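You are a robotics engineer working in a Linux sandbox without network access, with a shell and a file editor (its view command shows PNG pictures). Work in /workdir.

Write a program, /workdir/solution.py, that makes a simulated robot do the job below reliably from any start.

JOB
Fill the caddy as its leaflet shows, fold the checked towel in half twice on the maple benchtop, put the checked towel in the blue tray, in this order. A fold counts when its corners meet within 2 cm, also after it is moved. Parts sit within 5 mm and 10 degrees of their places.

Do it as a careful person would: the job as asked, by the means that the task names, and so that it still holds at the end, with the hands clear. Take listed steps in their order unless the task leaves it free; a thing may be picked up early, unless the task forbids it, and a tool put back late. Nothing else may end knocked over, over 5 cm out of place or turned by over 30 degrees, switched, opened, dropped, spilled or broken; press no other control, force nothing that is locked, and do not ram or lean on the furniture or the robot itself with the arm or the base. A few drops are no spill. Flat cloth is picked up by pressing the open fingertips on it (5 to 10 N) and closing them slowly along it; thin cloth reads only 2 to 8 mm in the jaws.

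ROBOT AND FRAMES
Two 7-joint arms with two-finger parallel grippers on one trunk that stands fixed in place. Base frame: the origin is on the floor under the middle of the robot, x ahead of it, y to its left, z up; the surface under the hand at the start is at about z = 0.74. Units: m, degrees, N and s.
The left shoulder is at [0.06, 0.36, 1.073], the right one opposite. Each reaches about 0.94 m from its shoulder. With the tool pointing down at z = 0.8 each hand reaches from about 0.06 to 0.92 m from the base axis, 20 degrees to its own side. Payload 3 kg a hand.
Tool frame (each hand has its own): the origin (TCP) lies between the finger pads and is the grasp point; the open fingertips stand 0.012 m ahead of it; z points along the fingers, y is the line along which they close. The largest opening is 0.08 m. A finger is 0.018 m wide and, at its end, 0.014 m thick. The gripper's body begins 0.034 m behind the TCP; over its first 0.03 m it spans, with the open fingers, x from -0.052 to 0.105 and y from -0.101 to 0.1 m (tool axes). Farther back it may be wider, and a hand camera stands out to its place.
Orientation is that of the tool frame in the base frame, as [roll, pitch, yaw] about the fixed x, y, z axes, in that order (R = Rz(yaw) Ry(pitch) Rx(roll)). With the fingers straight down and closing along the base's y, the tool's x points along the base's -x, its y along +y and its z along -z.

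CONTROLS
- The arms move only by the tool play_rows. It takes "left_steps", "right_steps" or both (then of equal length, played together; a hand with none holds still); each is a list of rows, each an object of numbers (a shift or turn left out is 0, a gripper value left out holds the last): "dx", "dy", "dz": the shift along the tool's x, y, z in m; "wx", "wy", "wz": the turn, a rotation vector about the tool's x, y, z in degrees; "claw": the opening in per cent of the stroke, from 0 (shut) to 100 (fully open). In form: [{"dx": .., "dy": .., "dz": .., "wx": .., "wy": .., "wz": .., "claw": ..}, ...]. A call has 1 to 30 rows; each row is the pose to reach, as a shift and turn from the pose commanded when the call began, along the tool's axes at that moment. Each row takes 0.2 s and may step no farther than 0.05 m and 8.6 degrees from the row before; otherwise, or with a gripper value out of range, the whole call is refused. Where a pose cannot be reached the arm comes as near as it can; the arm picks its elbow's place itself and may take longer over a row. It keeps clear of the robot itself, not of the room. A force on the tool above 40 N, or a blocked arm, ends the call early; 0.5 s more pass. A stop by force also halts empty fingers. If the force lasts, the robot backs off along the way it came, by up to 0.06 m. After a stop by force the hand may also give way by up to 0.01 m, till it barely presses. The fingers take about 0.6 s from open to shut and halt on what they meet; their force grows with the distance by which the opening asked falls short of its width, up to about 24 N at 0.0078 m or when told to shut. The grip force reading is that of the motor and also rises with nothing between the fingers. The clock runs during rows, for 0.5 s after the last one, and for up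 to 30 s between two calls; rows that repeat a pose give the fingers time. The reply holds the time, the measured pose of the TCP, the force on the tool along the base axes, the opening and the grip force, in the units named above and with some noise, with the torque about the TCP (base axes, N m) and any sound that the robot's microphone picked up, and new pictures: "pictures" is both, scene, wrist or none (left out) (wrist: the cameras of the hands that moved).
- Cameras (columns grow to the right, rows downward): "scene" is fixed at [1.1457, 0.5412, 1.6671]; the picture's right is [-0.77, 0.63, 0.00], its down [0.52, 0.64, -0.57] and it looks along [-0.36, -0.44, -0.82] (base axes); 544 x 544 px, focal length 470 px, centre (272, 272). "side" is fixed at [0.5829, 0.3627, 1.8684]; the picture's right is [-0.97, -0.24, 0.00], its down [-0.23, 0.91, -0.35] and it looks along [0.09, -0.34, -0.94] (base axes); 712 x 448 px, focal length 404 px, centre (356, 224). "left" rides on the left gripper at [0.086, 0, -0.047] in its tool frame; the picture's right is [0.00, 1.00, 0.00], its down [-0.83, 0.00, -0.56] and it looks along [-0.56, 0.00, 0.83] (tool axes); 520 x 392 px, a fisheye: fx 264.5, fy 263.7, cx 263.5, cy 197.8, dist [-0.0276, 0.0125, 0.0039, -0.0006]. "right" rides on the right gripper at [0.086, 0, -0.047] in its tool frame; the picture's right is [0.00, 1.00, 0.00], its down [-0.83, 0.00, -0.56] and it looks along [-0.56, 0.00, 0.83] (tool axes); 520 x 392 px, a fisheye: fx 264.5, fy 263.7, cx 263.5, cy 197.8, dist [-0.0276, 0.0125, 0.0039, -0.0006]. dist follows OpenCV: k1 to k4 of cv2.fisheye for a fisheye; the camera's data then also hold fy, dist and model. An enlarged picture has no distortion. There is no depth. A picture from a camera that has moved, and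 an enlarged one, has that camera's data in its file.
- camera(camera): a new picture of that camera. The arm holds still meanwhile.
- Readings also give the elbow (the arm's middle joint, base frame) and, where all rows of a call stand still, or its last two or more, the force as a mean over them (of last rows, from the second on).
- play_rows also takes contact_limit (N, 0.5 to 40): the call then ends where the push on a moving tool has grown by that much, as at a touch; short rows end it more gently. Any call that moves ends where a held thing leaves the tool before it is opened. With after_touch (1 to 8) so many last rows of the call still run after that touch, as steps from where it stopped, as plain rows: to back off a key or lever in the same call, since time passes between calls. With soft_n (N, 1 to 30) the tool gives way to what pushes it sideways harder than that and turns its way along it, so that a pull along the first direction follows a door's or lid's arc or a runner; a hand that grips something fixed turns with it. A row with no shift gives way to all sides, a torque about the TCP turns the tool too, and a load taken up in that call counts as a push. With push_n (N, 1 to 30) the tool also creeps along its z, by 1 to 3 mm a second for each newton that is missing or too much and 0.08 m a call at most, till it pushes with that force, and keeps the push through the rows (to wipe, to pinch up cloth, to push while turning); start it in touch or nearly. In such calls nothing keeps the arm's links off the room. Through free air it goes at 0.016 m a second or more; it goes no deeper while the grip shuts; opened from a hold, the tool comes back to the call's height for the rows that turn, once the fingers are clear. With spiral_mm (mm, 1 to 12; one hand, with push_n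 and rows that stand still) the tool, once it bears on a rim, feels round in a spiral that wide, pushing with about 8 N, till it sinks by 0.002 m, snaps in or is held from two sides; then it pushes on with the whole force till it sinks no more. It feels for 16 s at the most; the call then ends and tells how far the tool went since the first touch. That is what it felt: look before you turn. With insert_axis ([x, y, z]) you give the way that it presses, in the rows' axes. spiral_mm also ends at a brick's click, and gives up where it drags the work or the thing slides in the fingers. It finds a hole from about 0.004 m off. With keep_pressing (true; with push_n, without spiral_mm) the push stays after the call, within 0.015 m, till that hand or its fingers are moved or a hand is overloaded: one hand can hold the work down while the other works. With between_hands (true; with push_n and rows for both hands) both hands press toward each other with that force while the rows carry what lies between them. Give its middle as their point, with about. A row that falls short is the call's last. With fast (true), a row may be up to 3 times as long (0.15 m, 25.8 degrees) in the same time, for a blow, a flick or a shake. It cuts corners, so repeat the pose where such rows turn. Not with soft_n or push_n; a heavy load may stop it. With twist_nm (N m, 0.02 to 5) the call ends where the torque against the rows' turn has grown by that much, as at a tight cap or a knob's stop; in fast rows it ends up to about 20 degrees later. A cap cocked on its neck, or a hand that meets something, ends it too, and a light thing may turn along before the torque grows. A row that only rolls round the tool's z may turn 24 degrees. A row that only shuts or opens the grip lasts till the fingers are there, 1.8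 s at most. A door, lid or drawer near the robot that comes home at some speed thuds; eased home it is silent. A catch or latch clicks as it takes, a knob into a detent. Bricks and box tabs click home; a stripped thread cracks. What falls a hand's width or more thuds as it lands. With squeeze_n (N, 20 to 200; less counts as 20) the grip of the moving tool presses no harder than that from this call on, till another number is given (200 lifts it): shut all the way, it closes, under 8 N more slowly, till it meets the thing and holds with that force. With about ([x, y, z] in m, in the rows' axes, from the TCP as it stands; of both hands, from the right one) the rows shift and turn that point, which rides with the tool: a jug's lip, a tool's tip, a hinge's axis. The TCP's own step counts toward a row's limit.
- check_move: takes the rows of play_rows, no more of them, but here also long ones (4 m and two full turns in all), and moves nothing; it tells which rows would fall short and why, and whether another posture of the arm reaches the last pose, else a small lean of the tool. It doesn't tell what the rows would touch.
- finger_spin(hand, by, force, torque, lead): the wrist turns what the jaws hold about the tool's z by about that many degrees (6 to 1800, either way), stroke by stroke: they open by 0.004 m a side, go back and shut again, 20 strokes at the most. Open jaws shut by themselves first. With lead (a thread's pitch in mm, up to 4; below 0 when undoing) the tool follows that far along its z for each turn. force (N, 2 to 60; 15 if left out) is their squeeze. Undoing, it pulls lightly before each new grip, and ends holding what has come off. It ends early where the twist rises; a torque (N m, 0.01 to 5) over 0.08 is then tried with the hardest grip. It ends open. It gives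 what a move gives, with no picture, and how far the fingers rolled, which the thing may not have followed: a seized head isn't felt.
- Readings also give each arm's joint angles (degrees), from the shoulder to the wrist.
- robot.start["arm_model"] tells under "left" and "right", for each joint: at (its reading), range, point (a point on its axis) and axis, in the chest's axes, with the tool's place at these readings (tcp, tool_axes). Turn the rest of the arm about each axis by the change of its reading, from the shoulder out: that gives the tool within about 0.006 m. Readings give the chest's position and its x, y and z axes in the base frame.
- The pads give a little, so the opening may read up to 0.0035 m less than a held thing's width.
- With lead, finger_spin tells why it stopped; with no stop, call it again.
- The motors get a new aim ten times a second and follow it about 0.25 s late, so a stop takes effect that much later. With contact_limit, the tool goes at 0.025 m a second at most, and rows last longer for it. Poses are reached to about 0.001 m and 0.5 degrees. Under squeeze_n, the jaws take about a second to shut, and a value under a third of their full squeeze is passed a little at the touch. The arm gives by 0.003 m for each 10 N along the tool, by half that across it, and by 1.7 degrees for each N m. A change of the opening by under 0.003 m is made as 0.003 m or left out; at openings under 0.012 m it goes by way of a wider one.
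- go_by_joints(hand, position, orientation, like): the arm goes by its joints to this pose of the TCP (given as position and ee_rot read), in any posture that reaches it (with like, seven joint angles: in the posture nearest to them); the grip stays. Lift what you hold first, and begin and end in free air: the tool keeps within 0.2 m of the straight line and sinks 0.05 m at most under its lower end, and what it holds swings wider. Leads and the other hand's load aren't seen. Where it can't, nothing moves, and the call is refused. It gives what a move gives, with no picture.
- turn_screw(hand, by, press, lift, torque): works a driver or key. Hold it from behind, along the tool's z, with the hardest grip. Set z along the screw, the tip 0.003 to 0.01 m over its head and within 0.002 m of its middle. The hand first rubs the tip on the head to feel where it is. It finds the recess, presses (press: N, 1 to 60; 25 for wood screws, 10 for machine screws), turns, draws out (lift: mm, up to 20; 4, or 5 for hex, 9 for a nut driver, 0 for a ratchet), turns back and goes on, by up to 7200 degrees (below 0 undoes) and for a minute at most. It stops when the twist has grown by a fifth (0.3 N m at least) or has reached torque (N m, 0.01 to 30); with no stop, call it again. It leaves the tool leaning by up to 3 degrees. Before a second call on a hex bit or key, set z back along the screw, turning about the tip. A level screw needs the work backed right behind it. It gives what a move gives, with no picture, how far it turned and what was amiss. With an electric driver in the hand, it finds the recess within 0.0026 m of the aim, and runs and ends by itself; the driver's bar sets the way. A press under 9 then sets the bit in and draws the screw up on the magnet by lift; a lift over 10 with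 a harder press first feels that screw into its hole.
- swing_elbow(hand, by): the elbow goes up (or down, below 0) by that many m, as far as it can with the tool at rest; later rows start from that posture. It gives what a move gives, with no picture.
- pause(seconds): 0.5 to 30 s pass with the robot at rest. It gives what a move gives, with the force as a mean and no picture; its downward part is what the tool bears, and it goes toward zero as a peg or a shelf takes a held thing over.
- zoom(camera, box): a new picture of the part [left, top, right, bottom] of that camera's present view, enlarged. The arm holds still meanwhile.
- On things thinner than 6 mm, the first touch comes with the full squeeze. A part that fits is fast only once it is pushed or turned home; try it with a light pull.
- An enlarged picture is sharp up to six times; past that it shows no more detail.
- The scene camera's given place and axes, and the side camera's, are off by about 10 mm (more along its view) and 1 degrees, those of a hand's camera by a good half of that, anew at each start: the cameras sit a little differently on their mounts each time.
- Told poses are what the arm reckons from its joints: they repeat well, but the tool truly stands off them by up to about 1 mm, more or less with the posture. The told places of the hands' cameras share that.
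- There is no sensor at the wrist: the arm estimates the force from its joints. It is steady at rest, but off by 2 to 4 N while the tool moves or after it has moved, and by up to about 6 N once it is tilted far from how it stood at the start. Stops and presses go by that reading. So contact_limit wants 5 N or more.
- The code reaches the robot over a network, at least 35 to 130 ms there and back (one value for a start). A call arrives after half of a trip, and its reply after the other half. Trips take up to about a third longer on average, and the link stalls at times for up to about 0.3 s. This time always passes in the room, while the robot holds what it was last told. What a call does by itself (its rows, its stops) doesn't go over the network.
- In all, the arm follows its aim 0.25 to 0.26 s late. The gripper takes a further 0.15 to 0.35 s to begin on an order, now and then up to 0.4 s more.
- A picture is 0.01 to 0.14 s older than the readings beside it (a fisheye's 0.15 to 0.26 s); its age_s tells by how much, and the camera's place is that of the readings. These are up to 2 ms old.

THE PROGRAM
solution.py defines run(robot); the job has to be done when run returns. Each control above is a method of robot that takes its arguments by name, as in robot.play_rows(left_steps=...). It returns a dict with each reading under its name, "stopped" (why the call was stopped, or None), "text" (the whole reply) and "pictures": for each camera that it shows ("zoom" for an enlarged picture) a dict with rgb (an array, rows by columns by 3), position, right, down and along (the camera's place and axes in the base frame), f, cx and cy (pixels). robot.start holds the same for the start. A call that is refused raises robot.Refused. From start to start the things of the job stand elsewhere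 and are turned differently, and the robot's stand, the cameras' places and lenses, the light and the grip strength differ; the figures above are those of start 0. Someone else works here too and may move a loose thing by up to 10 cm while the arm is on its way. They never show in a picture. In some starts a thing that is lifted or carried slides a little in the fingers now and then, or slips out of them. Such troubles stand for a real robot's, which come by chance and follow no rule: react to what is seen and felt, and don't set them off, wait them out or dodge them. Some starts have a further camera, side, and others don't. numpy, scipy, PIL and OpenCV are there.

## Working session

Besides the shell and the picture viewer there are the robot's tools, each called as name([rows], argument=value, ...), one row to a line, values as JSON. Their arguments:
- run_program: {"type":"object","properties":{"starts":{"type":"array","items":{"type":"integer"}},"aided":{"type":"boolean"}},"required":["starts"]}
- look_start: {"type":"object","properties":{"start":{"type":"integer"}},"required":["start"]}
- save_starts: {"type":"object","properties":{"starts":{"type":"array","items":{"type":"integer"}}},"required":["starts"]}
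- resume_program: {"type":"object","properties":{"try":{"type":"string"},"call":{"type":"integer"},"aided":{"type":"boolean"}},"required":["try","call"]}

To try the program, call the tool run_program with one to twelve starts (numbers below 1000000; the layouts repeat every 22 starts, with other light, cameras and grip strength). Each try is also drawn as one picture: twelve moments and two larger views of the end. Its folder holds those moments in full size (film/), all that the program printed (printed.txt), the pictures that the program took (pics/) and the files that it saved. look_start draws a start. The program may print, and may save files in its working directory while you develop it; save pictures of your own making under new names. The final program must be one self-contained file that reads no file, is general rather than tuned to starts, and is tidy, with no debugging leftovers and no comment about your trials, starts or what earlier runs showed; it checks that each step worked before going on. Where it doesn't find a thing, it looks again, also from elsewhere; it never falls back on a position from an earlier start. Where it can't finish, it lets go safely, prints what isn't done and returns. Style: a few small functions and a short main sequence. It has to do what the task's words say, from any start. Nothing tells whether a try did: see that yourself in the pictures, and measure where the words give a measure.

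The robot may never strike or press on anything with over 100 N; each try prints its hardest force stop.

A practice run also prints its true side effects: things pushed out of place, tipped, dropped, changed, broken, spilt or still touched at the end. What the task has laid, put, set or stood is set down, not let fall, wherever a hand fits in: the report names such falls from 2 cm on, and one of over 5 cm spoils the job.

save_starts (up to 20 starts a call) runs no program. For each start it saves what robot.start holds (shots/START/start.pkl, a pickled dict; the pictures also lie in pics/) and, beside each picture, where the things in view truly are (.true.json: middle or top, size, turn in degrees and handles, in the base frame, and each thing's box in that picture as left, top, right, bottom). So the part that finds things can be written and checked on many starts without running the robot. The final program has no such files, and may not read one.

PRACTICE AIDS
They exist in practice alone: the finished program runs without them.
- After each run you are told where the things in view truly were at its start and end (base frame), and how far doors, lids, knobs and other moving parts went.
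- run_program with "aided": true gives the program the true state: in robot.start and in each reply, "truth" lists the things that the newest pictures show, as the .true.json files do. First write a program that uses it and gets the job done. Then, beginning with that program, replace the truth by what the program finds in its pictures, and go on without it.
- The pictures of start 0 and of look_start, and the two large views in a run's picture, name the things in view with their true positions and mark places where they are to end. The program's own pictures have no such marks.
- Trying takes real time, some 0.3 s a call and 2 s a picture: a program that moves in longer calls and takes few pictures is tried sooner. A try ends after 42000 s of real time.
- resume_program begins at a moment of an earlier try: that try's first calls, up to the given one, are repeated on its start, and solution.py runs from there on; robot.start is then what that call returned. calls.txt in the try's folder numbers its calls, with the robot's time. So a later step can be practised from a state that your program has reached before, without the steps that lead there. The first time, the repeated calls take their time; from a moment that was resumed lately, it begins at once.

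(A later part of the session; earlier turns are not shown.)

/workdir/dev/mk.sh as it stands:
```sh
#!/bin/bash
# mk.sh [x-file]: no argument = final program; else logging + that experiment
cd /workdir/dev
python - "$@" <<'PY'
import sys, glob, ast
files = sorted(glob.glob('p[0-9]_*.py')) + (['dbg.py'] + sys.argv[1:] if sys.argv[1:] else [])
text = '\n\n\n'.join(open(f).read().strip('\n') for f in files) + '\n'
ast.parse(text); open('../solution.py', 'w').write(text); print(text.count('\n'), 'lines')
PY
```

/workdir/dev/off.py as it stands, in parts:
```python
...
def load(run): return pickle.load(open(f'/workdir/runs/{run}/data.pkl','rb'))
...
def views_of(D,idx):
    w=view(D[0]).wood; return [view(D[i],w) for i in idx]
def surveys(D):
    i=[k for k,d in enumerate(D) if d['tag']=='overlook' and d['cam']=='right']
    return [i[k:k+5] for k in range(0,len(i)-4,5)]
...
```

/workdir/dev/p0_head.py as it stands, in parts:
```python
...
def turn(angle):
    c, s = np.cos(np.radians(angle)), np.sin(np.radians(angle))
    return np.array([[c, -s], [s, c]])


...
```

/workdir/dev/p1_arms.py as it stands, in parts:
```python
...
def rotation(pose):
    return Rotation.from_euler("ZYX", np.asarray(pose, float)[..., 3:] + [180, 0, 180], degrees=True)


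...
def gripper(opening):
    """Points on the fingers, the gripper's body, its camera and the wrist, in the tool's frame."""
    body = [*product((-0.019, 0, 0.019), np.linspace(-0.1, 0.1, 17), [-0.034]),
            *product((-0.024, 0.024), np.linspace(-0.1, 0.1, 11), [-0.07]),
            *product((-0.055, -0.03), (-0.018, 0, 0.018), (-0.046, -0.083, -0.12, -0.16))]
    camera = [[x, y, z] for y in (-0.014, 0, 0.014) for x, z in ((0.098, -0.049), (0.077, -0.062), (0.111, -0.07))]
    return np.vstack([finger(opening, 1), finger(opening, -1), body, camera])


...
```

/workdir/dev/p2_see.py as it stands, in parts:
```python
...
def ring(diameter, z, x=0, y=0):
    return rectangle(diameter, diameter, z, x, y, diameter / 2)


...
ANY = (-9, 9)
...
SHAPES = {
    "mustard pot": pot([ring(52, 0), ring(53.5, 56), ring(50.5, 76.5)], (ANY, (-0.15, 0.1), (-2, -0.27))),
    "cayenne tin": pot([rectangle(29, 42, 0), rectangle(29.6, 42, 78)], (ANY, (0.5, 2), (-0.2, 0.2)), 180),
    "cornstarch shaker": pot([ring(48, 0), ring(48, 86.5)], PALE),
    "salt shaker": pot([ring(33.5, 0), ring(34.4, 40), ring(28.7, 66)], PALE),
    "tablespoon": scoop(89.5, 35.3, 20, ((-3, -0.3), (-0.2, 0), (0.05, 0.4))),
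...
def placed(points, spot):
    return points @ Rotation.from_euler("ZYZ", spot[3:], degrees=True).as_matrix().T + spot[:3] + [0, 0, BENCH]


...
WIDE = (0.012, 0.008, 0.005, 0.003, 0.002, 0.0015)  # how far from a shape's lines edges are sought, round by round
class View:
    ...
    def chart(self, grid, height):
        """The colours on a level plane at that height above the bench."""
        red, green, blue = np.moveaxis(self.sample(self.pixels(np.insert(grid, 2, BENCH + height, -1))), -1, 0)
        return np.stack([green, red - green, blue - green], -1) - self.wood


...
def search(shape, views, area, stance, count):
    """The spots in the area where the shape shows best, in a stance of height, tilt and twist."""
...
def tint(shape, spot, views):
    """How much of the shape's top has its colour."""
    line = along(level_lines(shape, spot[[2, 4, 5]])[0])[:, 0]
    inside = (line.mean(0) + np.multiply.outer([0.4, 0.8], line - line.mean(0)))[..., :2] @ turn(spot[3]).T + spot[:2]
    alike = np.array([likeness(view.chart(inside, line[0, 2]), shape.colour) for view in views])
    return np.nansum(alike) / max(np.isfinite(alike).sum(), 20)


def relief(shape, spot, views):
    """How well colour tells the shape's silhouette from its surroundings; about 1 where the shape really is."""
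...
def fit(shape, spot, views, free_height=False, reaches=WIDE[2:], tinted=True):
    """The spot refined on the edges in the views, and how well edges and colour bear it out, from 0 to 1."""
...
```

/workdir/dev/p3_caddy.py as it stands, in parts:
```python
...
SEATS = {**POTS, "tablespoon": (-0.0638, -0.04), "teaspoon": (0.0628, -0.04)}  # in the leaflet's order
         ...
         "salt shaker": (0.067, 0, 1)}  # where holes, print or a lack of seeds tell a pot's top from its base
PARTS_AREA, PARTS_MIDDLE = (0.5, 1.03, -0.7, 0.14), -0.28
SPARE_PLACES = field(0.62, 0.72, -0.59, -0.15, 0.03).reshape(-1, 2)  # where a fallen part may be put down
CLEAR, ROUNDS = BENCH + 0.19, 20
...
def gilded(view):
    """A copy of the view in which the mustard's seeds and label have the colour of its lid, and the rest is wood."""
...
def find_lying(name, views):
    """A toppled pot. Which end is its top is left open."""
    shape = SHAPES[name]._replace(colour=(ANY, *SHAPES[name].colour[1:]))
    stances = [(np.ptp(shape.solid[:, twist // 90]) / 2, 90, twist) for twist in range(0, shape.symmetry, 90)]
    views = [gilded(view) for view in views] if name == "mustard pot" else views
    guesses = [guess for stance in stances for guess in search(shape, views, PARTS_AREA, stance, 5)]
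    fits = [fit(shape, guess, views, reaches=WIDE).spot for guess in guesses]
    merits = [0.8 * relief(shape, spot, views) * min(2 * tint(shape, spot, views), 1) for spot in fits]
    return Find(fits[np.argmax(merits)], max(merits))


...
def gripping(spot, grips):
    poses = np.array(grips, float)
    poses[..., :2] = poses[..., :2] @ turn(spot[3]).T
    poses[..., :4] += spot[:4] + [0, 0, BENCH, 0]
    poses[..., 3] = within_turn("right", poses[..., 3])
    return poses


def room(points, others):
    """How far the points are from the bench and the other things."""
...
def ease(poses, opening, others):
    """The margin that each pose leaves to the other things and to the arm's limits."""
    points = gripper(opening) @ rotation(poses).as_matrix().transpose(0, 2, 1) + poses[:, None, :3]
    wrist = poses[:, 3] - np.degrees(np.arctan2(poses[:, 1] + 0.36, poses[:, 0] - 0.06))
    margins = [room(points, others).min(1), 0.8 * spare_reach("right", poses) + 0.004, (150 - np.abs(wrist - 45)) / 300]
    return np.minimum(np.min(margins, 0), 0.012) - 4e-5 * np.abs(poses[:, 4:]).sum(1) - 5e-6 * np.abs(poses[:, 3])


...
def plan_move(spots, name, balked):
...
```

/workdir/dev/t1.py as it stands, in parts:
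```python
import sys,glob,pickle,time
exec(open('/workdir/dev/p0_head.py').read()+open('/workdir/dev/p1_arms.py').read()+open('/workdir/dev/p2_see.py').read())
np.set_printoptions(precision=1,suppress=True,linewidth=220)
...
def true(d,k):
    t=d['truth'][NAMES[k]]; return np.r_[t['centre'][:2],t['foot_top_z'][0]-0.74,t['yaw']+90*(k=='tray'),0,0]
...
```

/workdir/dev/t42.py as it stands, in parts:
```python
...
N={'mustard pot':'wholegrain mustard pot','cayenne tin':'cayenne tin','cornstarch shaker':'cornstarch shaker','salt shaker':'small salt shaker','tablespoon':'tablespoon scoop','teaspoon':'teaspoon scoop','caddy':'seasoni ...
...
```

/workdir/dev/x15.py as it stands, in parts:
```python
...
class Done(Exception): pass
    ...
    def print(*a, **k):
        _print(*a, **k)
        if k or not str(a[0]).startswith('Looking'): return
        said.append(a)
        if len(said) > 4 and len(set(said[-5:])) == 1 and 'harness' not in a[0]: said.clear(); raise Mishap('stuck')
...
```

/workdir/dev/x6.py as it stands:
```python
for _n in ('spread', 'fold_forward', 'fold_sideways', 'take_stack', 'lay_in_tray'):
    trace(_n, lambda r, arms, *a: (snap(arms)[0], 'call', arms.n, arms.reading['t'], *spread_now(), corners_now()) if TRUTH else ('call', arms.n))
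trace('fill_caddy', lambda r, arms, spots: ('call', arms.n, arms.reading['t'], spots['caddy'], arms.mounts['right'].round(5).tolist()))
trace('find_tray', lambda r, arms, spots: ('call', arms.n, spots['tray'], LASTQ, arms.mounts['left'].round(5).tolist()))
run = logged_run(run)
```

```bash
cd /workdir; grep -E "STATE|plan_move|^   lower|TOPPLE|!!|find_top |TEXT" runs/091_start3/note.txt | cut -c1-220; echo; grep -E "STATE|plan_move|TOPPLE|!!|find_top |TEXT|locate corn" runs/091_start8/note.txt | tail -22 | cut -c1-220
```

```text
   STATE mustard pot [ 0.697 -0.281  0.     0.     0.     0.   ] ([0.697, -0.28, 0.778], -114.0, 0)
   plan_move mustard pot [ 0.697 -0.281  0.799 40.     5.     0.   ] [ 0.852 -0.227  0.805 30.147  5.     0.   ]
   lower -0.1 0.0691
   TOPPLE mustard pot 282
   STATE mustard pot [ 0.611 -0.295  0.027 73.258 90.     0.   ] ([0.621, -0.257, 0.766], -18.0, 90)
   plan_move mustard pot [ 0.622 -0.258  0.771 73.258  0.     0.   ] [ 0.62  -0.552  0.771 90.     0.     0.   ]
   lower -0.3 0.0691
   lower 16.2 0.0524
   STATE mustard pot [  0.622  -0.51    0.027 269.851  90.      0.   ] ([0.621, -0.549, 0.767], 0.0, 90)
   plan_move mustard pot [  0.622  -0.57    0.771 -90.149 -45.      0.   ] [  0.622  -0.51    0.799 -90.149  45.      0.   ]
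   find_top mustard pot 269.8505430094318 269.8505430094318
   plan_move mustard pot [  0.622  -0.57    0.771 -90.149 -45.      0.   ] [  0.622  -0.51    0.799 -90.149  45.      0.   ]
   lower -0.3 0.0694
   lower 11.0 0.0524
   STATE mustard pot [  0.621  -0.515   0.    269.851   0.      0.   ] ([0.621, -0.514, 0.778], 27.0, 0)
   plan_move mustard pot [ 0.621 -0.515  0.799 -0.149  5.     0.   ] [ 0.852 -0.226  0.805  0.065  5.     0.   ]
   lower 0.4 0.0691
   lower 20.9 0.0524
   lower 5.3 0.0524
   STATE cayenne tin [  0.709  -0.11    0.    136.111   0.      0.   ] ([0.709, -0.11, 0.779], -46.0, 0)
   plan_move cayenne tin [ 0.709 -0.11   0.809 46.111 -5.     0.   ] [  0.863  -0.289   0.815 190.201  -5.      0.   ]
   lower -0.7 0.0454
   TOPPLE cayenne tin 97
   STATE cayenne tin [  0.718  -0.189   0.021 122.517  90.     90.   ] ([0.697, -0.157, 0.762], 33.0, 90)
   plan_move cayenne tin [  0.708  -0.173   0.77  -57.483 -30.     15.   ] [  0.62   -0.571   0.77  -90.    -30.     15.   ]
   lower -0.5 0.0456
   lower 11.1 0.03
   STATE cayenne tin [  0.609  -0.516   0.021 279.418  90.     90.   ] ([0.616, -0.553, 0.762], 10.0, 90)
   plan_move cayenne tin [  0.619  -0.576   0.765 -80.582 -45.      0.   ] [  0.609  -0.516   0.801 -80.582  45.      0.   ]
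   find_top cayenne tin 279.417758516494 459.417758516494
   plan_move cayenne tin [  0.612  -0.532   0.765  99.418 -45.      0.   ] [ 0.622 -0.592  0.801 99.418 45.     0.   ]
   lower 6.0 0.0459
   STATE cayenne tin [  0.622  -0.592   0.021 459.665  90.     90.   ] ([0.616, -0.553, 0.762], 10.0, 90)
   plan_move cayenne tin [  0.612  -0.532   0.765  99.665 -45.      0.   ] [ 0.622 -0.592  0.801 99.665 45.     0.   ]
   find_top cayenne tin 459.66533707559773 459.66533707559773
   plan_move cayenne tin [  0.612  -0.532   0.765  99.665 -45.      0.   ] [ 0.622 -0.592  0.801 99.665 45.     0.   ]
   lower 6.3 0.0459
   STATE cayenne tin [  0.622  -0.593   0.021 459.151  90.     90.   ] ([0.616, -0.553, 0.762], 10.0, 90)
   plan_move cayenne tin [  0.612  -0.533   0.765  99.151 -45.      0.   ] [ 0.622 -0.593  0.801 99.151 45.     0.   ]
   find_top cayenne tin 459.1509533824662 459.1509533824662
   plan_move cayenne tin [  0.612  -0.533   0.765  99.151 -45.      0.   ] [ 0.622 -0.593  0.801 99.151 45.     0.   ]
   lower 5.7 0.0459
   STATE cayenne tin [  0.622  -0.592   0.021 459.822  90.     90.   ] ([0.616, -0.553, 0.762], 10.0, 90)
   plan_move cayenne tin [  0.612  -0.532   0.765  99.822 -45.      0.   ] [ 0.622 -0.592  0.801 99.822 45.     0.   ]
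   find_top cayenne tin 459.8218612770386 459.8218612770386
   plan_move cayenne tin [  0.612  -0.532   0.765  99.822 -45.      0.   ] [ 0.622 -0.592  0.801 99.822 45.     0.   ]
   lower 4.8 0.0459
   STATE cayenne tin [  0.622  -0.593   0.021 459.691  90.     90.   ] ([0.616, -0.553, 0.762], 10.0, 90)
   plan_move cayenne tin [  0.612  -0.532   0.765  99.691 -45.      0.   ] [ 0.622 -0.593  0.801 99.691 45.     0.   ]
   find_top cayenne tin 459.6911341530028 459.6911341530028
   plan_move cayenne tin [  0.612  -0.532   0.765  99.691 -45.      0.   ] [ 0.622 -0.593  0.801 99.691 45.     0.   ]
   lower 4.8 0.0459
   !! fill_caddy stuck

   STATE cayenne tin [  0.621  -0.517   0.    271.959   0.      0.   ] ([0.62, -0.516, 0.779], 91.0, 0)
   plan_move cayenne tin [ 0.621 -0.517  0.809  1.959  5.     0.   ] [ 0.863 -0.315  0.815  8.084  5.     0.   ]
   STATE cornstarch shaker [ 0.675 -0.402  0.     0.     0.     0.   ] ([0.674, -0.402, 0.783], -63.0, 0)
   plan_move cornstarch shaker [  0.675  -0.402   0.809 -50.     15.      0.   ] [  0.872  -0.377   0.816 -51.788  15.      0.   ]
   TOPPLE cornstarch shaker 304
   locate cornstarch shaker False [ 0.675 -0.374  0.     1.15   0.     0.   ] 0.23 err [-6.6, 9.5, 19.0] 0.2 90
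   locate cornstarch shaker True [  0.996  -0.013   0.024 279.202  90.      0.   ] 0.45 err [320.4, 328.4, -0.1] 0.2 90
   STATE cornstarch shaker [  0.996  -0.013   0.024 279.202  90.      0.   ] ([0.682, -0.384, 0.764], -143.0, 90)
   !! plan_move the hand cannot get at the cornstarch shaker
   locate cornstarch shaker True [  0.995  -0.009   0.024 279.719  90.      0.   ] 0.43 err [320.7, 332.7, -0.1] -0.3 90
   STATE cornstarch shaker [  0.995  -0.009   0.024 279.719  90.      0.   ] ([0.682, -0.384, 0.764], -143.0, 90)
   !! plan_move the hand cannot get at the cornstarch shaker
   locate cornstarch shaker True [  0.995  -0.011   0.024 280.111  90.      0.   ] 0.45 err [320.6, 330.8, -0.1] 0.1 90
   STATE cornstarch shaker [  0.995  -0.011   0.024 280.111  90.      0.   ] ([0.682, -0.384, 0.764], -143.0, 90)
   !! plan_move the hand cannot get at the cornstarch shaker
   locate cornstarch shaker True [  0.996  -0.009   0.024 279.095  90.      0.   ] 0.43 err [321.1, 332.2, -0.1] 0.1 90
   STATE cornstarch shaker [  0.996  -0.009   0.024 279.095  90.      0.   ] ([0.682, -0.384, 0.764], -143.0, 90)
   !! plan_move the hand cannot get at the cornstarch shaker
   locate cornstarch shaker True [  0.996  -0.009   0.024 279.127  90.      0.   ] 0.4 err [321.1, 332.5, -0.1] 0.1 90
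   STATE cornstarch shaker [  0.996  -0.009   0.024 279.127  90.      0.   ] ([0.682, -0.384, 0.764], -143.0, 90)
   !! plan_move the hand cannot get at the cornstarch shaker
   !! fill_caddy stuck
```

View /workdir/runs/091_start3/film.png

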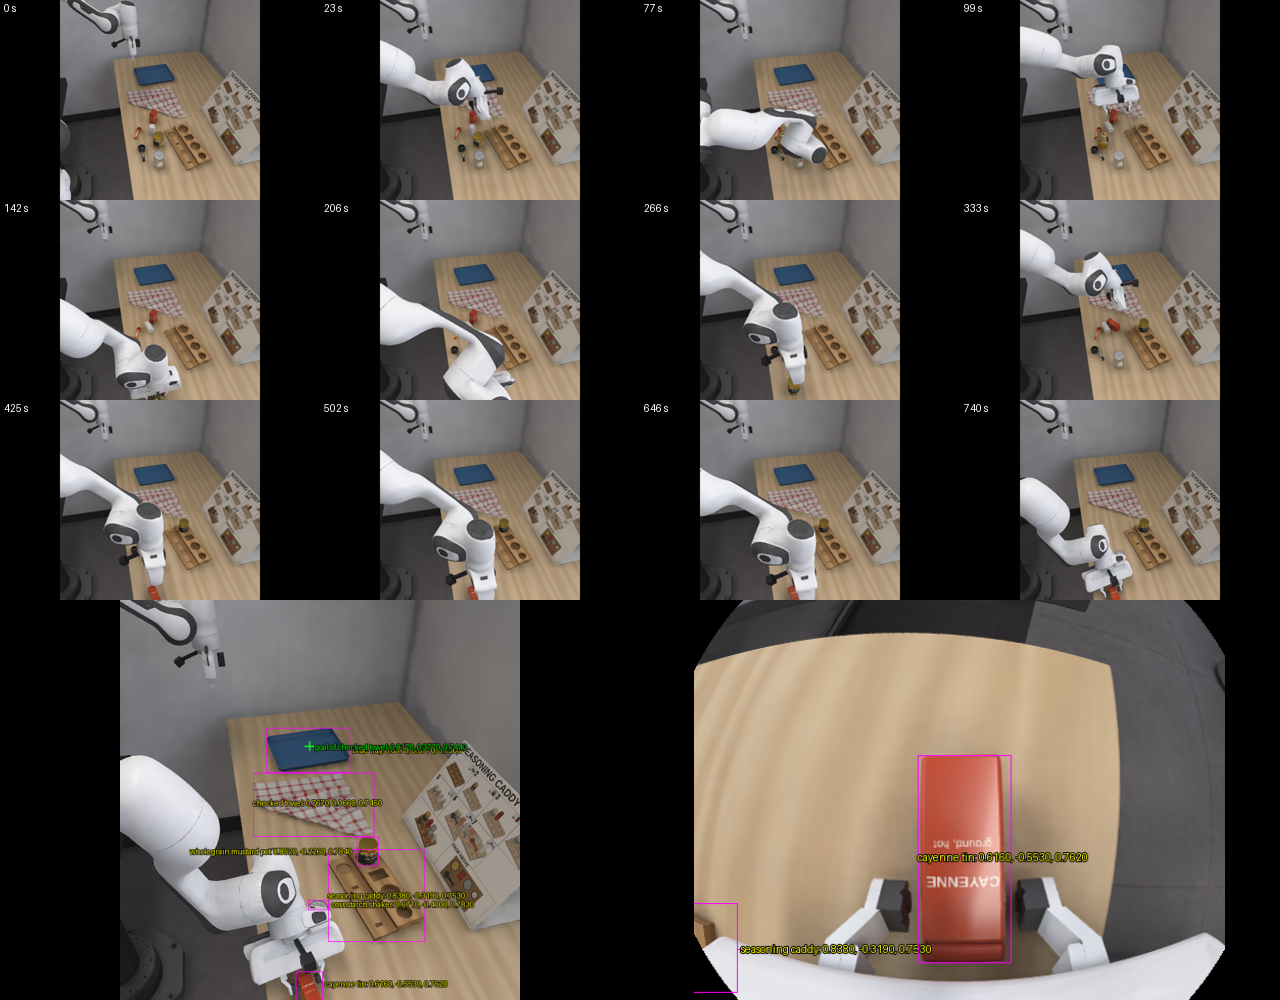

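```bash
cd /workdir && cat dev/off.py dev/t36.py | head -80; for s in 1 5 7 10; do echo == $s; grep -B6 -E "fell short|TEXT" runs/091_start$s/note.txt | grep -E "STATE|plan_move|TEXT|!!|find_top |^   lower" | cut -c1-420 | head -12; done
```

```text
# offline helpers on logged runs
import sys,glob,pickle,json,re,os,time
os.environ['OMP_NUM_THREADS']=os.environ['OPENBLAS_NUM_THREADS']='1'
from multiprocessing import Pool
for f in sorted(glob.glob('/workdir/dev/p[0-4]_*.py')): exec(open(f).read())
cv2.setNumThreads(1); np.set_printoptions(precision=3,suppress=True,linewidth=200)
def load(run): return pickle.load(open(f'/workdir/runs/{run}/data.pkl','rb'))
def view(d,wood=None):
    R=Rotation.from_euler('xyz',d['rot'],degrees=True)
    fingers=in_own_view(d['width'])
    return View(d['view'],d['mount'],[R.apply(p)+d['pos'] for p in fingers],wood)
def views_of(D,idx):
    w=view(D[0]).wood; return [view(D[i],w) for i in idx]
def surveys(D):
    i=[k for k,d in enumerate(D) if d['tag']=='overlook' and d['cam']=='right']
    return [i[k:k+5] for k in range(0,len(i)-4,5)]
def overlay(v,shape,spot,half=45,size=380):
    c=v.pixels(placed(np.array([0,0,0.01]),spot)); s=size/(2*half)
    im=cv2.warpAffine(np.ascontiguousarray(v.picture['rgb'][...,::-1]),np.array([[s,0,-(c[0]-half)*s],[0,s,-(c[1]-half)*s]]),(size,size),flags=cv2.INTER_CUBIC)
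    for solid in (shape.solid,*shape.handle):
        p=(v.pixels(placed(solid,spot))-c+half)*s
        cv2.polylines(im,[cv2.convexHull((p*8).astype(np.int32))],True,(0,255,0),1,cv2.LINE_AA,3)
    return im
exec(open('/workdir/dev/off.py').read())
def crop(D,i,name,size=280):
    v=view(D[i]); c=np.array(D[i]['truth'][name]['centre']); p=v.pixels(c); half=0.055*264/np.linalg.norm(c-v.picture['position']); s=size/(2*half)
    return cv2.warpAffine(np.ascontiguousarray(v.picture['rgb'][...,::-1]),np.array([[s,0,-(p[0]-half)*s],[0,s,-(p[1]-half)*s]]),(size,size),flags=cv2.INTER_CUBIC)
D=load('089_start16'); E=load('089_start5'); n='cayenne tin'; S=surveys(E)
rows=[[crop(D,i,n) for i in (30,31,39,40)],[crop(D,i,n) for i in (25,27,32,33)],[crop(E,i,n) for i in (S[5][0],S[5][1],S[5][4],S[5][4]+1)]]
cv2.imwrite('/workdir/view/m.png',np.vstack([np.hstack(r) for r in rows]))
== 1
   lower 0.1 0.0454
69 ['overlook', 'survey'] TEXT t: 171.8
73 ['overlook', 'survey'] TEXT t: 176.2
== 5
   lower 0.4 0.0454
88 ['overlook', 'survey'] TEXT t: 222.6
== 7
131 ['overlook', 'survey'] TEXT t: 359.5
135 ['overlook', 'survey'] TEXT t: 363.9
== 10
169 ['overlook', 'survey'] TEXT t: 401.4
```

```bash
cd /workdir && for s in 1 5 7 10; do echo == $s; grep -B4 -A9 "TEXT" runs/091_start$s/note.txt | grep -vE "^left|torque|force|locate" | cut -c1-200 | head -16; done; grep -E "^ *(68|69|70|71|72|73|74) " runs/091_start1/calls.txt | cut -c1-400
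```

```text
== 1
   confirm cayenne tin 0.99 [-0.5 -0.   0.   0.3] err [-1.7, -1.6, 0.0] 0.4 0
   lower 0.1 0.0454
   TOPPLE cayenne tin 102
   DROP cayenne tin topple [  0.681  -0.067   0.822 194.206  13.281 -57.382]
69 ['overlook', 'survey'] TEXT t: 171.8
right_position: [0.6807, -0.0731, 0.9328]
--
right_gripper_width: 0.0799
rig
73 ['overlook', 'survey'] TEXT t: 176.2
right_position: [0.6796, -0.0742, 0.9297]
== 5
   confirm cayenne tin 0.99 [-2.1  0.2  0.   1.1] err [-2.5, 0.6, 0.0] 1.4 0
   lower 0.4 0.0454
   TOPPLE cayenne tin 195
   DROP cayenne tin topple [  0.66   -0.014   0.822 164.908 -35.162  22.764]
88 ['overlook', 'survey'] TEXT t: 222.6
right_position: [0.6811, -0.0929, 0.9584]
== 7
   DROP cayenne tin topple [  0.707  -0.195   0.821 180.713  13.275 -59.6  ]
   grip 0.075 [0.0749]
   grip 0 [0.0]
   grip 0.008 [0.008]
131 ['overlook', 'survey'] TEXT t: 359.5
right_position: [0.7054, -0.1964, 0.9329]
--
right_gripper_width: 0.08
right_joint
   grip 0.088 [0.08]
135 ['overlook', 'survey'] TEXT t: 363.9
right_position: [0.7044, -0.1972, 0.9303]
== 10
   DROP cornstarch shaker topple [  0.75   -0.257   0.831  49.421 -33.019   4.564]
   grip 0.075 [0.0755]
   grip 0 [0.0]
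   grip 0.008 [0.008]
169 ['overlook', 'survey'] TEXT t: 401.4
right_position: [0.733, -0.2613, 0.9441]
68 169.8 s play_rows
69 171.8 s play_rows
70 172.9 s go_by_joints
71 173.9 s play_rows
72 175.3 s play_rows
73 176.2 s play_rows
74 177.1 s go_by_joints
```

```bash
cd /workdir && cat > dev/t43.py <<'E'
exec(open('/workdir/dev/off.py').read())
D=load('091_start8'); S=surveys(D); print(len(S))
ims=[np.ascontiguousarray(D[i]['view']['rgb'][...,::-1]) for i in S[-6]+S[-5][:1]]
cv2.imwrite('/workdir/view/m.png',np.vstack([np.hstack(ims[:3]),np.hstack(ims[3:])]))
n='cornstarch shaker'; shape=SHAPES[n]._replace(colour=(ANY,*SHAPES[n].colour[1:]))
for s in S[-6:-2]:
    V=views_of(D,s); t=D[s[-1]]['truth'][n]
    for h in (t['yaw']+90,t['yaw']):
        g=np.r_[np.array(t['centre'][:2])-turn(h)[:,0]*0.043,0.024,h,90,0]
        f=fit(shape,g,V,reaches=WIDE); print(f.spot,f.quality,relief(shape,f.spot,V),tint(shape,f.spot,V))
    print('  ',find_lying(n,V))
    line=np.array([[t['centre'][:2]]]); print([v.chart(line,0.03).round(2).ravel() for v in V])
E
python dev/t43.py
```

```text
15
[  0.658  -0.348   0.024 -56.189  90.      0.   ] 0.6880907372400756 0.8073143304704891 0.806881033542255
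[   0.71    -0.37     0.024 -148.679   90.       0.   ] 0.12016293279022404 0.041877242127033615 0.5606917905600355
   Find(spot=array([  0.998,  -0.021,   0.024, 260.66 ,  90.   ,   0.   ]), quality=np.float64(0.28053989708382615))
[array([ 0.26, -0.12,  0.2 ], dtype=float32), array([ 0.29, -0.13,  0.21], dtype=float32), array([ 0.23, -0.12,  0.2 ], dtype=float32), array([ 0.29, -0.12,  0.21], dtype=float32), array([ 0.3 , -0.12,  0.2 ], dtype=float32)]
[  0.658  -0.348   0.024 -56.215  90.      0.   ] 0.6912878787878788 0.7916199450042302 0.8070145444770113
[   0.71    -0.372    0.024 -150.081   90.       0.   ] 0.12448979591836734 0.03916978729854189 0.5543418332749681
   Find(spot=array([  0.996,  -0.013,   0.024, 279.334,  90.   ,   0.   ]), quality=np.float64(0.37608185139183214))
[array([ 0.26, -0.12,  0.2 ], dtype=float32), array([ 0.28, -0.13,  0.21], dtype=float32), array([ 0.24, -0.12,  0.2 ], dtype=float32), array([ 0.29, -0.12,  0.2 ], dtype=float32), array([ 0.29, -0.12,  0.2 ], dtype=float32)]
[  0.659  -0.349   0.024 -56.359  90.      0.   ] 0.6666666666666666 0.5696437402191314 0.7006262500857026
[   0.706   -0.37     0.024 -148.328   90.       0.   ] 0.24615384615384617 0.15930561312891972 0.6039114591322068
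   Find(spot=array([  0.996,  -0.008,   0.024, 281.47 ,  90.   ,   0.   ]), quality=np.float64(0.303094617749875))
[array([nan, nan, nan], dtype=float32), array([nan, nan, nan], dtype=float32), array([ 0.24, -0.13,  0.23], dtype=float32), array([nan, nan, nan], dtype=float32), array([ 0.25, -0.13,  0.23], dtype=float32)]
[  0.658  -0.348   0.024 -56.331  90.      0.   ] 0.6923076923076923 0.7042813635610796 0.7550756872725987
[   0.705   -0.363    0.024 -142.627   90.       0.   ] 0.18674698795180722 0.07930747208876988 0.5532489116149866
   Find(spot=array([  0.995,  -0.011,   0.024, 279.89 ,  90.   ,   0.   ]), quality=np.float64(0.35178678201160274))
[array([ 0.28, -0.13,  0.2 ], dtype=float32), array([ 0.31, -0.12,  0.21], dtype=float32), array([ 0.31, -0.12,  0.21], dtype=float32), array([ 0.33, -0.12,  0.21], dtype=float32), array([ 0.18, -0.13,  0.2 ], dtype=float32)]
```

View /workdir/view/m.png

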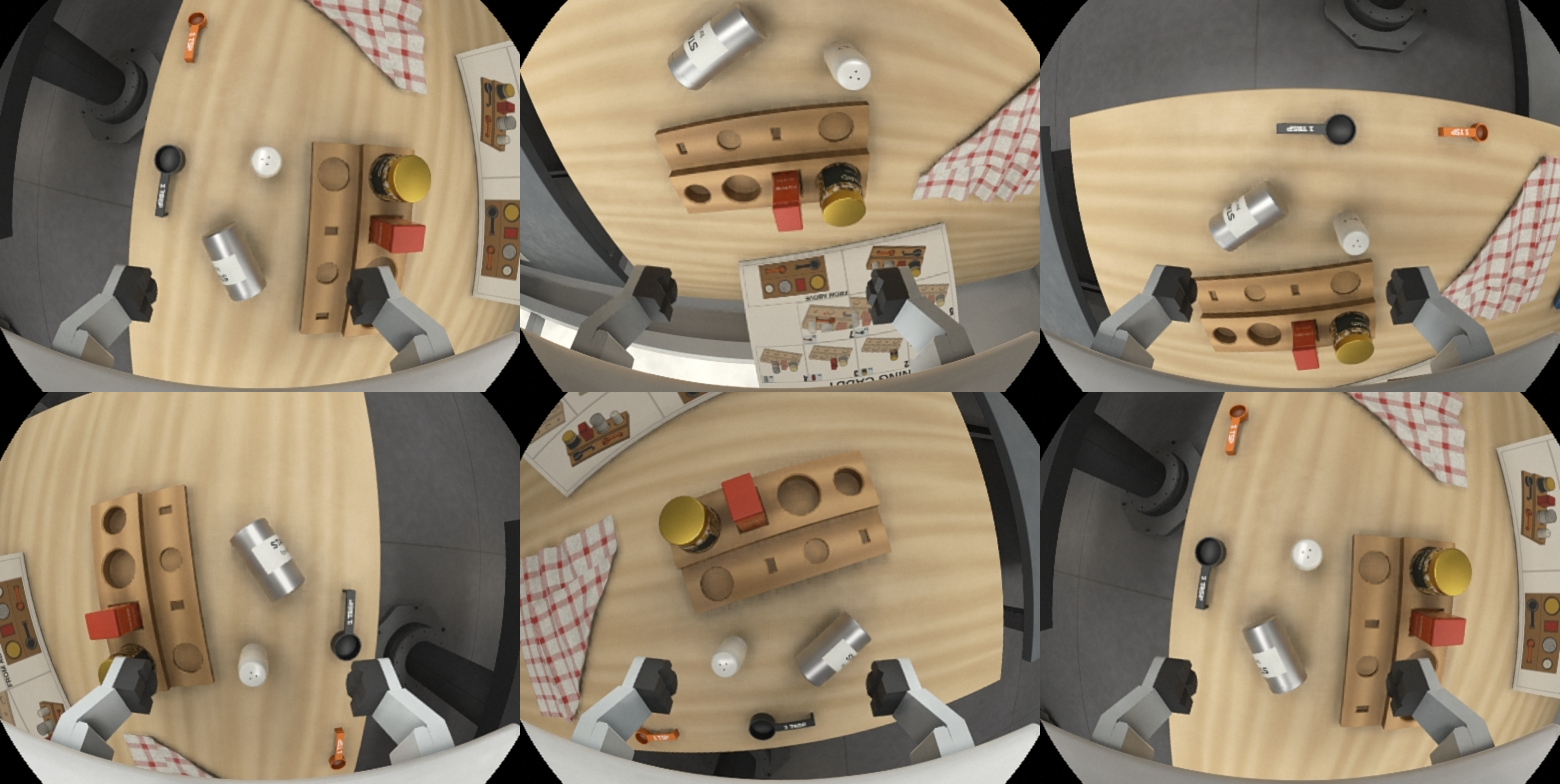

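```bash
cd /workdir && cat > dev/t44.py <<'E'
# rank of the true lying pot among search guesses, and merits true vs best false
exec(open('/workdir/dev/off.py').read())
NAMES={'mustard pot':'wholegrain mustard pot','cayenne tin':'cayenne tin','cornstarch shaker':'cornstarch shaker','salt shaker':'small salt shaker'}
def job(run):
    D=load(run); out=[]; done=set()
    for s in surveys(D):
        for n,tn in NAMES.items():
            t=D[s[-1]]['truth'][tn]; key=(n,tuple(np.round(t['centre'],2)))
            if not 60<t['tilt']<120 or t['centre'][2]<0.7 or key in done: continue
            done.add(key); V=views_of(D,s)
            shape=SHAPES[n]._replace(colour=(ANY,*SHAPES[n].colour[1:]))
            st=[(np.ptp(shape.solid[:, tw // 90]) / 2, 90, tw) for tw in range(0, shape.symmetry, 90)]
            G=[gilded(v) for v in V] if n=='mustard pot' else V
            mid=lambda sp: placed(np.array([0,0,shape.solid[:,2].max()/2]),sp)[:2]
            err=lambda sp: np.linalg.norm(mid(sp)-t['centre'][:2])
            rank=min([k for x in st for k,g in enumerate(search(shape,G,PARTS_AREA,x,40)) if err(g)<0.015],default=99)
            t0=time.time(); f=find_lying(n,V)
            out.append(f"{run} {s[0]} {n[:4]} {t['centre']} rank {rank} err {err(f.spot)*1000:.0f} q {f.quality:.2f} {time.time()-t0:.1f}s")
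    return out
for o in Pool(2).map(job,[os.path.basename(r) for a in sys.argv[1:] for r in sorted(glob.glob(f'/workdir/runs/{a}_*'))]): print('\n'.join(o))
E
python dev/t44.py 091
```

```text
091_start1 29 corn [0.75, -0.378, 0.764] rank 0 err 0 q 0.64 1.7s
091_start1 34 corn [0.712, -0.426, 0.764] rank 0 err 0 q 0.68 1.8s
091_start1 52 salt [0.717, -0.157, 0.756] rank 0 err 3 q 0.91 2.5s
091_start1 57 salt [0.713, -0.315, 0.756] rank 0 err 3 q 0.88 2.2s
091_start10 18 caye [0.727, -0.16, 0.755] rank 0 err 1 q 0.89 5.6s
091_start10 23 caye [0.65, -0.521, 0.755] rank 0 err 2 q 0.86 4.0s
091_start10 48 corn [0.755, -0.25, 0.764] rank 0 err 0 q 0.72 2.2s
091_start10 53 corn [0.711, -0.276, 0.764] rank 0 err 1 q 0.66 1.7s
091_start10 71 salt [0.815, -0.099, 0.756] rank 0 err 0 q 0.56 2.1s
091_start10 76 salt [0.714, -0.346, 0.756] rank 0 err 0 q 0.84 2.1s
091_start3 7 must [0.621, -0.257, 0.766] rank 0 err 2 q 0.67 2.9s
091_start3 7 salt [0.672, -0.156, 0.756] rank 0 err 1 q 0.90 1.9s
091_start3 12 must [0.621, -0.549, 0.767] rank 0 err 1 q 0.63 3.3s
091_start3 30 caye [0.697, -0.157, 0.762] rank 0 err 1 q 0.85 5.2s
091_start3 30 salt [0.653, -0.158, 0.756] rank 0 err 2 q 0.84 2.0s
091_start3 35 caye [0.616, -0.553, 0.762] rank 0 err 1 q 0.85 4.1s
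091_start5 25 caye [0.653, 0.008, 0.763] rank 0 err 3 q 0.81 3.9s
091_start5 30 caye [0.71, -0.553, 0.762] rank 0 err 1 q 0.86 5.3s
091_start5 59 salt [0.741, -0.225, 0.756] rank 0 err 1 q 0.89 1.9s
091_start5 64 salt [0.713, -0.287, 0.756] rank 0 err 0 q 0.89 1.7s
091_start7 7 must [0.698, -0.325, 0.767] rank 0 err 0 q 0.68 2.6s
091_start7 12 must [0.621, -0.552, 0.767] rank 0 err 4 q 0.65 2.4s
091_start7 37 caye [0.648, -0.202, 0.762] rank 0 err 1 q 0.83 4.5s
091_start7 42 caye [0.621, -0.55, 0.762] rank 0 err 1 q 0.77 4.1s
091_start7 60 corn [0.743, -0.433, 0.764] rank 1 err 1 q 0.69 1.5s
091_start7 65 corn [0.716, -0.426, 0.764] rank 1 err 1 q 0.73 1.5s
091_start8 14 must [0.745, -0.14, 0.767] rank 0 err 2 q 0.63 2.3s
091_start8 19 must [0.755, -0.14, 0.767] rank 0 err 1 q 0.66 2.5s
091_start8 24 must [0.623, -0.553, 0.767] rank 0 err 3 q 0.70 2.1s
091_start8 42 caye [0.687, -0.127, 0.755] rank 0 err 0 q 0.84 3.8s
091_start8 47 caye [0.621, -0.551, 0.755] rank 0 err 1 q 0.85 4.9s
091_start8 65 corn [0.682, -0.384, 0.764] rank 25 err 445 q 0.28 2.4s
```

```bash
cd /workdir && python - <<'E'
p='dev/p3_caddy.py'; s=open(p).read()
s=s.replace("""PARTS_AREA, PARTS_MIDDLE = (0.5, 1.03, -0.7, 0.14), -0.28
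""","""PARTS_AREA, WITHIN_REACH, PARTS_MIDDLE = (0.5, 1.03, -0.7, 0.14), (0.5, 0.9, -0.7, 0.14), -0.28
""")
s=s.replace("search(shape, views, PARTS_AREA, stance, 5)","search(shape, views, WITHIN_REACH, stance, 8)")
open(p,'w').write(s)
p='dev/p1_arms.py'; s=open(p).read()
s=s.replace("""            *product((-0.024, 0.024), np.linspace(-0.1, 0.1, 11), [-0.07]),
""","""            *product((-0.026, 0.026), np.linspace(-0.1, 0.1, 11), (-0.07, -0.105)),
""")
open(p,'w').write(s)
E
sed -i 's/search(shape,G,PARTS_AREA/search(shape,G,WITHIN_REACH/' dev/t44.py; python dev/t44.py 091 089 088 | awk '{r=$(NF-5); e=$(NF-3); q=$(NF-1); n++; if (r>0||e>5||q<0.55) print} END{print n}'; cat dev/t30.py | head -40
```

```text
091_start8 65 corn [0.682, -0.384, 0.764] rank 10 err 176 q 0.24 1.8s
# coverage of rescue plans for random scoop poses near the caddy
exec(open('/workdir/dev/off.py').read())
rng=np.random.default_rng(0)
def one(a):
    name,kind,seed=a; rng=np.random.default_rng(seed); sh=SHAPES[name]
    spots={'caddy':np.r_[0.845,rng.uniform(-.35,-.26),0,rng.uniform(-105,-75),0,0]}
    for n in SEATS: spots[n]=seat(spots,n)
    if name=='tablespoon': spots['teaspoon']=np.r_[0.6,-0.12,0,-90,0,0]
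    u=rng.uniform(-.1,0) if name=='tablespoon' else rng.uniform(0.03,.08)
    mid,(r,h)=sh.solid[:,0].mean(),sh.solid[:,1:].max(0); sl=(r-.006)/(sh.handle[0].max()-mid)
    z=0.012*('ledge' in kind); v=rng.uniform(-.066,-.04) if z else rng.uniform(-.13,-.1); hd=spots['caddy'][3]+rng.uniform(-25,25); s=rng.choice([1,-1])
    xy=placed(np.r_[u,v,0],spots['caddy'])[:2]
    spots[name]=np.r_[xy,z,hd,0,0] if 'up' in kind else np.r_[xy,z+r+mid*sl,hd-90*s,90,s*(90-np.degrees(sl))] if 'side' in kind else np.r_[xy,z+h,hd-90,180,90]
    others={k:s for k,s in spots.items() if k!=name}
    goal,w,((pk,pt),)=free_scoop(name,spots[name],others,False)
    return round(1000*ease(gripping(spots[name],pk),w+.016,others)[0]+.04*np.abs(pk[0][4:]).sum()), pk[0][4]!=pt[0][4]
with Pool(2) as p:
    for name in SCOOP_GRIPS:
        for kind in ('up ledge','side ledge','inv ledge','side','inv'):
            print(name,kind,' '.join(f"{m}{'r'*int(r)}" for m,r in p.map(one,[(name,kind,s) for s in range(20)])))awk: cmd. line:1: (FILENAME=- FNR=33) fatal: attempt to access field -5
```

```bash
cd /workdir && cat > dev/t45.py <<'E'
exec(open('/workdir/dev/off.py').read())
pose=np.array([[0.612,-0.532,0.765+0.006,99.6,-45,0]]); o={'cornstarch shaker':np.array([0.671,-0.40,0,0,0,0])}
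g=gripper(0.046); pts=g@rotation(pose).as_matrix()[0].T+pose[0,:3]; r=room(pts,o); k=r.argsort()[:4]; print(g[k],r[k])
rim=placed(ring(48,86.5),o['cornstarch shaker']); loc=(rim-pose[0,:3])@rotation(pose).as_matrix()[0]; print(loc[loc[:,0].argsort()[::-1][:10]])
E
python dev/t45.py
```

```text
[[-0.026 -0.08  -0.105]
 [-0.026 -0.1   -0.105]
 [-0.026 -0.06  -0.105]
 [-0.026 -0.04  -0.105]] [0.004 0.01  0.01  0.025]
[[-0.029 -0.078 -0.107]
 [-0.029 -0.082 -0.107]
 [-0.029 -0.074 -0.108]
 [-0.029 -0.087 -0.108]
 [-0.03  -0.07  -0.109]
 [-0.03  -0.09  -0.109]
 [-0.032 -0.067 -0.11 ]
 [-0.032 -0.094 -0.11 ]
 [-0.034 -0.063 -0.112]
 [-0.034 -0.097 -0.112]]
```

```bash
cd /workdir && sed -i 's/search(shape, views, WITHIN_REACH, stance, 8)/search(shape, views, WITHIN_REACH, stance, 20)/' dev/p3_caddy.py && sed -i 's/product((-0.026, 0.026), np.linspace/product((-0.028, 0.028), np.linspace/' dev/p1_arms.py && python dev/t44.py 091 089 088 | grep . | awk '{r=$(NF-5); e=$(NF-3); q=$(NF-1); n++; if (r>0||e>5||q<0.55) print} END{print n}'; python dev/t30.py; cat dev/t42.py | head -30; ls dev/*.py | tr '\n' ' '
```

```text
091_start8 65 corn [0.682, -0.384, 0.764] rank 10 err 0 q 0.64 4.9s
088_start2 15 corn [0.701, -0.389, 0.764] rank 0 err 2 q 0.50 4.1s
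48
tablespoon up ledge 12 3 9 5 8 5 12 4 8 6 6 6 8 4 2 12 9 5 12 8
tablespoon side ledge 12 -1 9 11r 11r 11r 11r 11r 11r 6 11r 11r 11r 4 11r 9 11r 11r 12 11r
tablespoon inv ledge 5r 6r 6r 5r 5r 5r 5r 6r 5r 6r 5r 5r 5r 5r 6r 5r 6r 5r 5r 6r
tablespoon side 11r 7r 12r 12r 12r 12r 12r 12r 12r 12 12r 12r 12r 12r 12r 12r 12r 12r 12r 12r
tablespoon inv 11r 10r 12r 7r 12r 12r 12r 12r 12r 12r 11r 12r 12r 12r 12r 12r 12r 12r 12r 12r
teaspoon up ledge 7 3 7 7 7 4 5 3 4 2 7 4 5 4 3 6 4 6 8 5
teaspoon side ledge 7 -5 3 4r 6r 6r 6r 6r 6r 1 6r 6r 4 4 6r 4 4r 6r 9 5r
teaspoon inv ledge 5r 3r 6r 5r 5r 5r 5r 6r 4r 6r 5r 5r 5 5r 6r 5r 5r 5r 5r 4r
teaspoon side 12r 4 12r 11r 12r 12r 12r 12r 12r 12r 12r 12r 12r 9r 12r 12r 12r 12r 12r 12r
teaspoon inv 12r 9r 12r 9r 12r 12r 12r 12r 12r 12r 12r 12r 12r 12r 12r 12r 12r 12r 12r 12r
# coverage of stand-up plans
exec(open('/workdir/dev/off.py').read())
N={'mustard pot':'wholegrain mustard pot','cayenne tin':'cayenne tin','cornstarch shaker':'cornstarch shaker','salt shaker':'small salt shaker','tablespoon':'tablespoon scoop','teaspoon':'teaspoon scoop','caddy':'seasoning caddy'}
def one(a):
    f,name=a; rng=np.random.default_rng(len(name)+int(re.findall(r"shots/(\d+)",f)[0])); T=json.load(open(f)); T={t['name']:t for t in (T['things'] if isinstance(T,dict) else T)}
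    spots={n:np.r_[T[m]['centre'][:2],0,T[m]['yaw'],0,0] for n,m in N.items() if m in T}
    for n in list(SEATS)[:list(SEATS).index(name)]: spots[n]=seat(spots,n)
    others={k:s for k,s in spots.items() if k!=name}; sh=SHAPES[name]; tw=90*rng.integers(2)*(sh.symmetry>1)
    while 1:
        s=np.r_[spots[name][:2]+rng.uniform(-.07,.07,2),np.ptp(sh.solid[:,tw//90])/2,rng.uniform(0,360),90,tw]
        if room(placed(np.vstack([sh.solid*[1,1,k] for k in (.3,.6,1)]),s),others).min()>0: break
    spots[name]=s; out=[]
    for _ in range(3):
        try: p=plan_move(spots,name,False)
        except Mishap: return 'X'
        m=lambda sp,g,o:round(1000*ease(gripping(sp,[g]),p.width+o,others)[0]+.04*np.abs(g[4:]).sum())
        out.append(min(m(spots[name],p.pick,.016),m(p.goal,p.put,.008)))
        if not p.goal[4]: break
        spots[name]=p.goal+np.r_[rng.normal(0,.004,2),0,rng.normal(0,4),0,0]
    return '>'.join(map(str,out))
F=sorted(glob.glob('/workdir/shots/*/pics/*scene*.true.json'))[:22]
with Pool(2) as p:
    for n in POTS: print(n,*p.map(one,[(f,n) for f in F]))
dev/base.py dev/cloth0.py dev/cloth1.py dev/cloth2.py dev/crop.py dev/dbg.py dev/dm.py dev/e1.py dev/e10.py dev/e11.py dev/e12.py dev/e13.py dev/e14.py dev/e15.py dev/e16.py dev/e17.py dev/e18.py dev/e19.py dev/e2.py dev/e20.py dev/e21.py dev/e22.py dev/e23.py dev/e24.py dev/e25.py dev/e26.py dev/e27.py dev/e28.py dev/e29.py dev/e3.py dev/e30.py dev/e31.py dev/e32.py dev/e33.py dev/e34.py dev/e35.py dev/e36.py dev/e4.py dev/e5.py dev/e6.py dev/e7.py dev/e8.py dev/e9.py dev/ends.py dev/k2.py dev/kin.py dev/known.py dev/mont.py dev/off.py dev/ortho.py dev/ortho1.py dev/ortho2.py dev/p0_head.py dev/p1_arms.py dev/p2_see.py dev/p3_caddy.py dev/p4_towel.py dev/p5_main.py dev/plan1.py dev/res.py dev/see.py dev/stacks.py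 dev/t1.py dev/t10.py dev/t11.py dev/t12.py dev/t13.py dev/t14.py dev/t15.py dev/t16.py dev/t17.py dev/t18.py dev/t19.py dev/t2.py dev/t20.py dev/t21.py dev/t22.py dev/t23.py dev/t24.py dev/t25.py dev/t26.py dev/t27.py dev/t28.py dev/t29.py dev/t3.py dev/t30.py dev/t31.py dev/t32.py dev/t33.py dev/t34.py dev/t35.py dev/t36.py dev/t37.py dev/t38.py dev/t39.py dev/t4.py dev/t40.py dev/t41.py dev/t42.py dev/t43.py dev/t44.py dev/t45.py dev/t5.py dev/t6.py dev/t7.py dev/t8.py dev/t9.py dev/tails.py dev/top.py dev/x1.py dev/x10.py dev/x11.py dev/x12.py dev/x13.py dev/x14.py dev/x15.py dev/x16.py dev/x2.py dev/x3.py dev/x4.py dev/x5.py dev/x6.py dev/x7.py dev/x8.py dev/x9.py dev/xr.py 
```

```bash
cd /workdir && python dev/t42.py; cat > dev/t46.py <<'E'
# ordinary plans: old vs new gripper model
exec(open('/workdir/dev/t42.py').read().split('def one')[0])
new=gripper
def old(opening):
    g=new(opening); g=g[g[:,2]!=-0.105]; g[np.abs(g[:,0])==0.028,0]*=24/28; return g
def one(f):
    global gripper
    T=json.load(open(f)); T={t['name']:t for t in (T['things'] if isinstance(T,dict) else T)}
    spots={n:np.r_[T[m]['centre'][:2],0,T[m]['yaw'],0,0] for n,m in N.items() if m in T}; out=[]
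    for name in SEATS:
        if name not in spots: continue
        gripper=old; a=plan_move(spots,name,False); gripper=new; p=plan_move(spots,name,False)
        others={k:s for k,s in spots.items() if k!=name}
        m=lambda sp,g,o:round(1000*ease(gripping(sp,[g]),p.width+o,others)[0]+.04*np.abs(g[4:]).sum())
        out.append(f"{m(spots[name],p.pick,.016)}/{m(p.goal,p.put,.008)}"+('' if a.pick==p.pick and a.put==p.put else f'*{a.pick[2:5]}{a.put[3]}->{p.pick[2:5]}{p.put[3]}')); spots[name]=p.goal
    return out
F=sorted(glob.glob('/workdir/shots/*/pics/*scene*.true.json'))[:22]
for f,o in zip(F,Pool(2).map(one,F)): print(f.split('/')[3],*o)
E
python dev/t46.py
```

```text
mustard pot 12>12 11>8 9>12 12>11 12>12 12>12 12>12 12>12 12>5 11>-6 12>12 12>12 0>-2 4>-4 12>12 12>12 12>11 7>3 12>12 12>12 10>11 12>6
cayenne tin 12>12>12 12>12 12>12 12>12 12>12 12>12 12>12>12 12>12 9>3 12>-3 12>1 9>12 12>12>2 12>-1 12>12 12>12 9>12 12>12 12>8 12>12 11>12 12>5
cornstarch shaker 12>12 12>12 12>12 12>12 12>12 12>12 12>12 12>12 12>10 12>12 12>12 12>12 12>12 11 10>12 11 12>12 12>12 12>12 12>12 12>10 12>12
salt shaker 12>12 10>12>12 12>12 12>12 12>12 12>12 12>12 12>12 12>12 9>12 12>12 12>12>12 12>12 12>12 12>12>12 12>12 12>12 12>12 9>12 12>10 12>12 12>10
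0 12/12 12/4 12/12 12/12 12/0 11/-2
1 12/12 12/4 12/12 12/12 12/0 12/-2
10 12/12 12/4 12/12 12/12 12/0 11/-2
11 12/12 12/4 12/12 12/8 12/1 12/-2
12 12/12 12/4 12/12 12/11 12/1 12/-2
13 12/12 12/4 12/12 12/5 12/1 12/-2
14 12/12 12/5 12/12 12/5 12/1 12/-2
15 12/12 12/5 12/12 12/12 12/0 12/-2
16 12/12 12/3 12/12 12/2 12/1 12/-2
17 12/12 12/4 12/12 12/10 12/0 12/-2
18 12/12 12/5 12/12 12/12 12/0 12/-2
19 12/12 12/4 12/12 12/12 12/0 12/-2
2 12/12 12/4 12/12 12/11 12/0 12/-2
20 12/12 12/4 12/12 12/12 12/0 12/-2
21 12/12 12/1 12/12 12/12 12/0 12/-2
22 12/12 12/4 12/12 12/12 12/0 11/-2
23 12/12 12/4 12/12 12/12 12/0 12/-2
24 12/12 12/4 12/12 12/11 12/0 12/-2
25 12/12 12/5 12/12 12/10 12/1 12/-2
3 12/12 12/5 12/12 12/10 12/1 12/-2
4 12/12 12/4 12/12 12/12 12/0 12/-2
5 12/12 12/4 12/12 12/8 12/1 12/-2
```

```bash
cd /workdir && echo "DROPS['tablespoon'] = ['late', 'high']; DROPS['teaspoon'] = ['late', 'high', 'late']; ROUNDS = 44" > dev/x17.py && dev/mk.sh x15.py x16.py x17.py x6.py
```

```text
1312 lines
```

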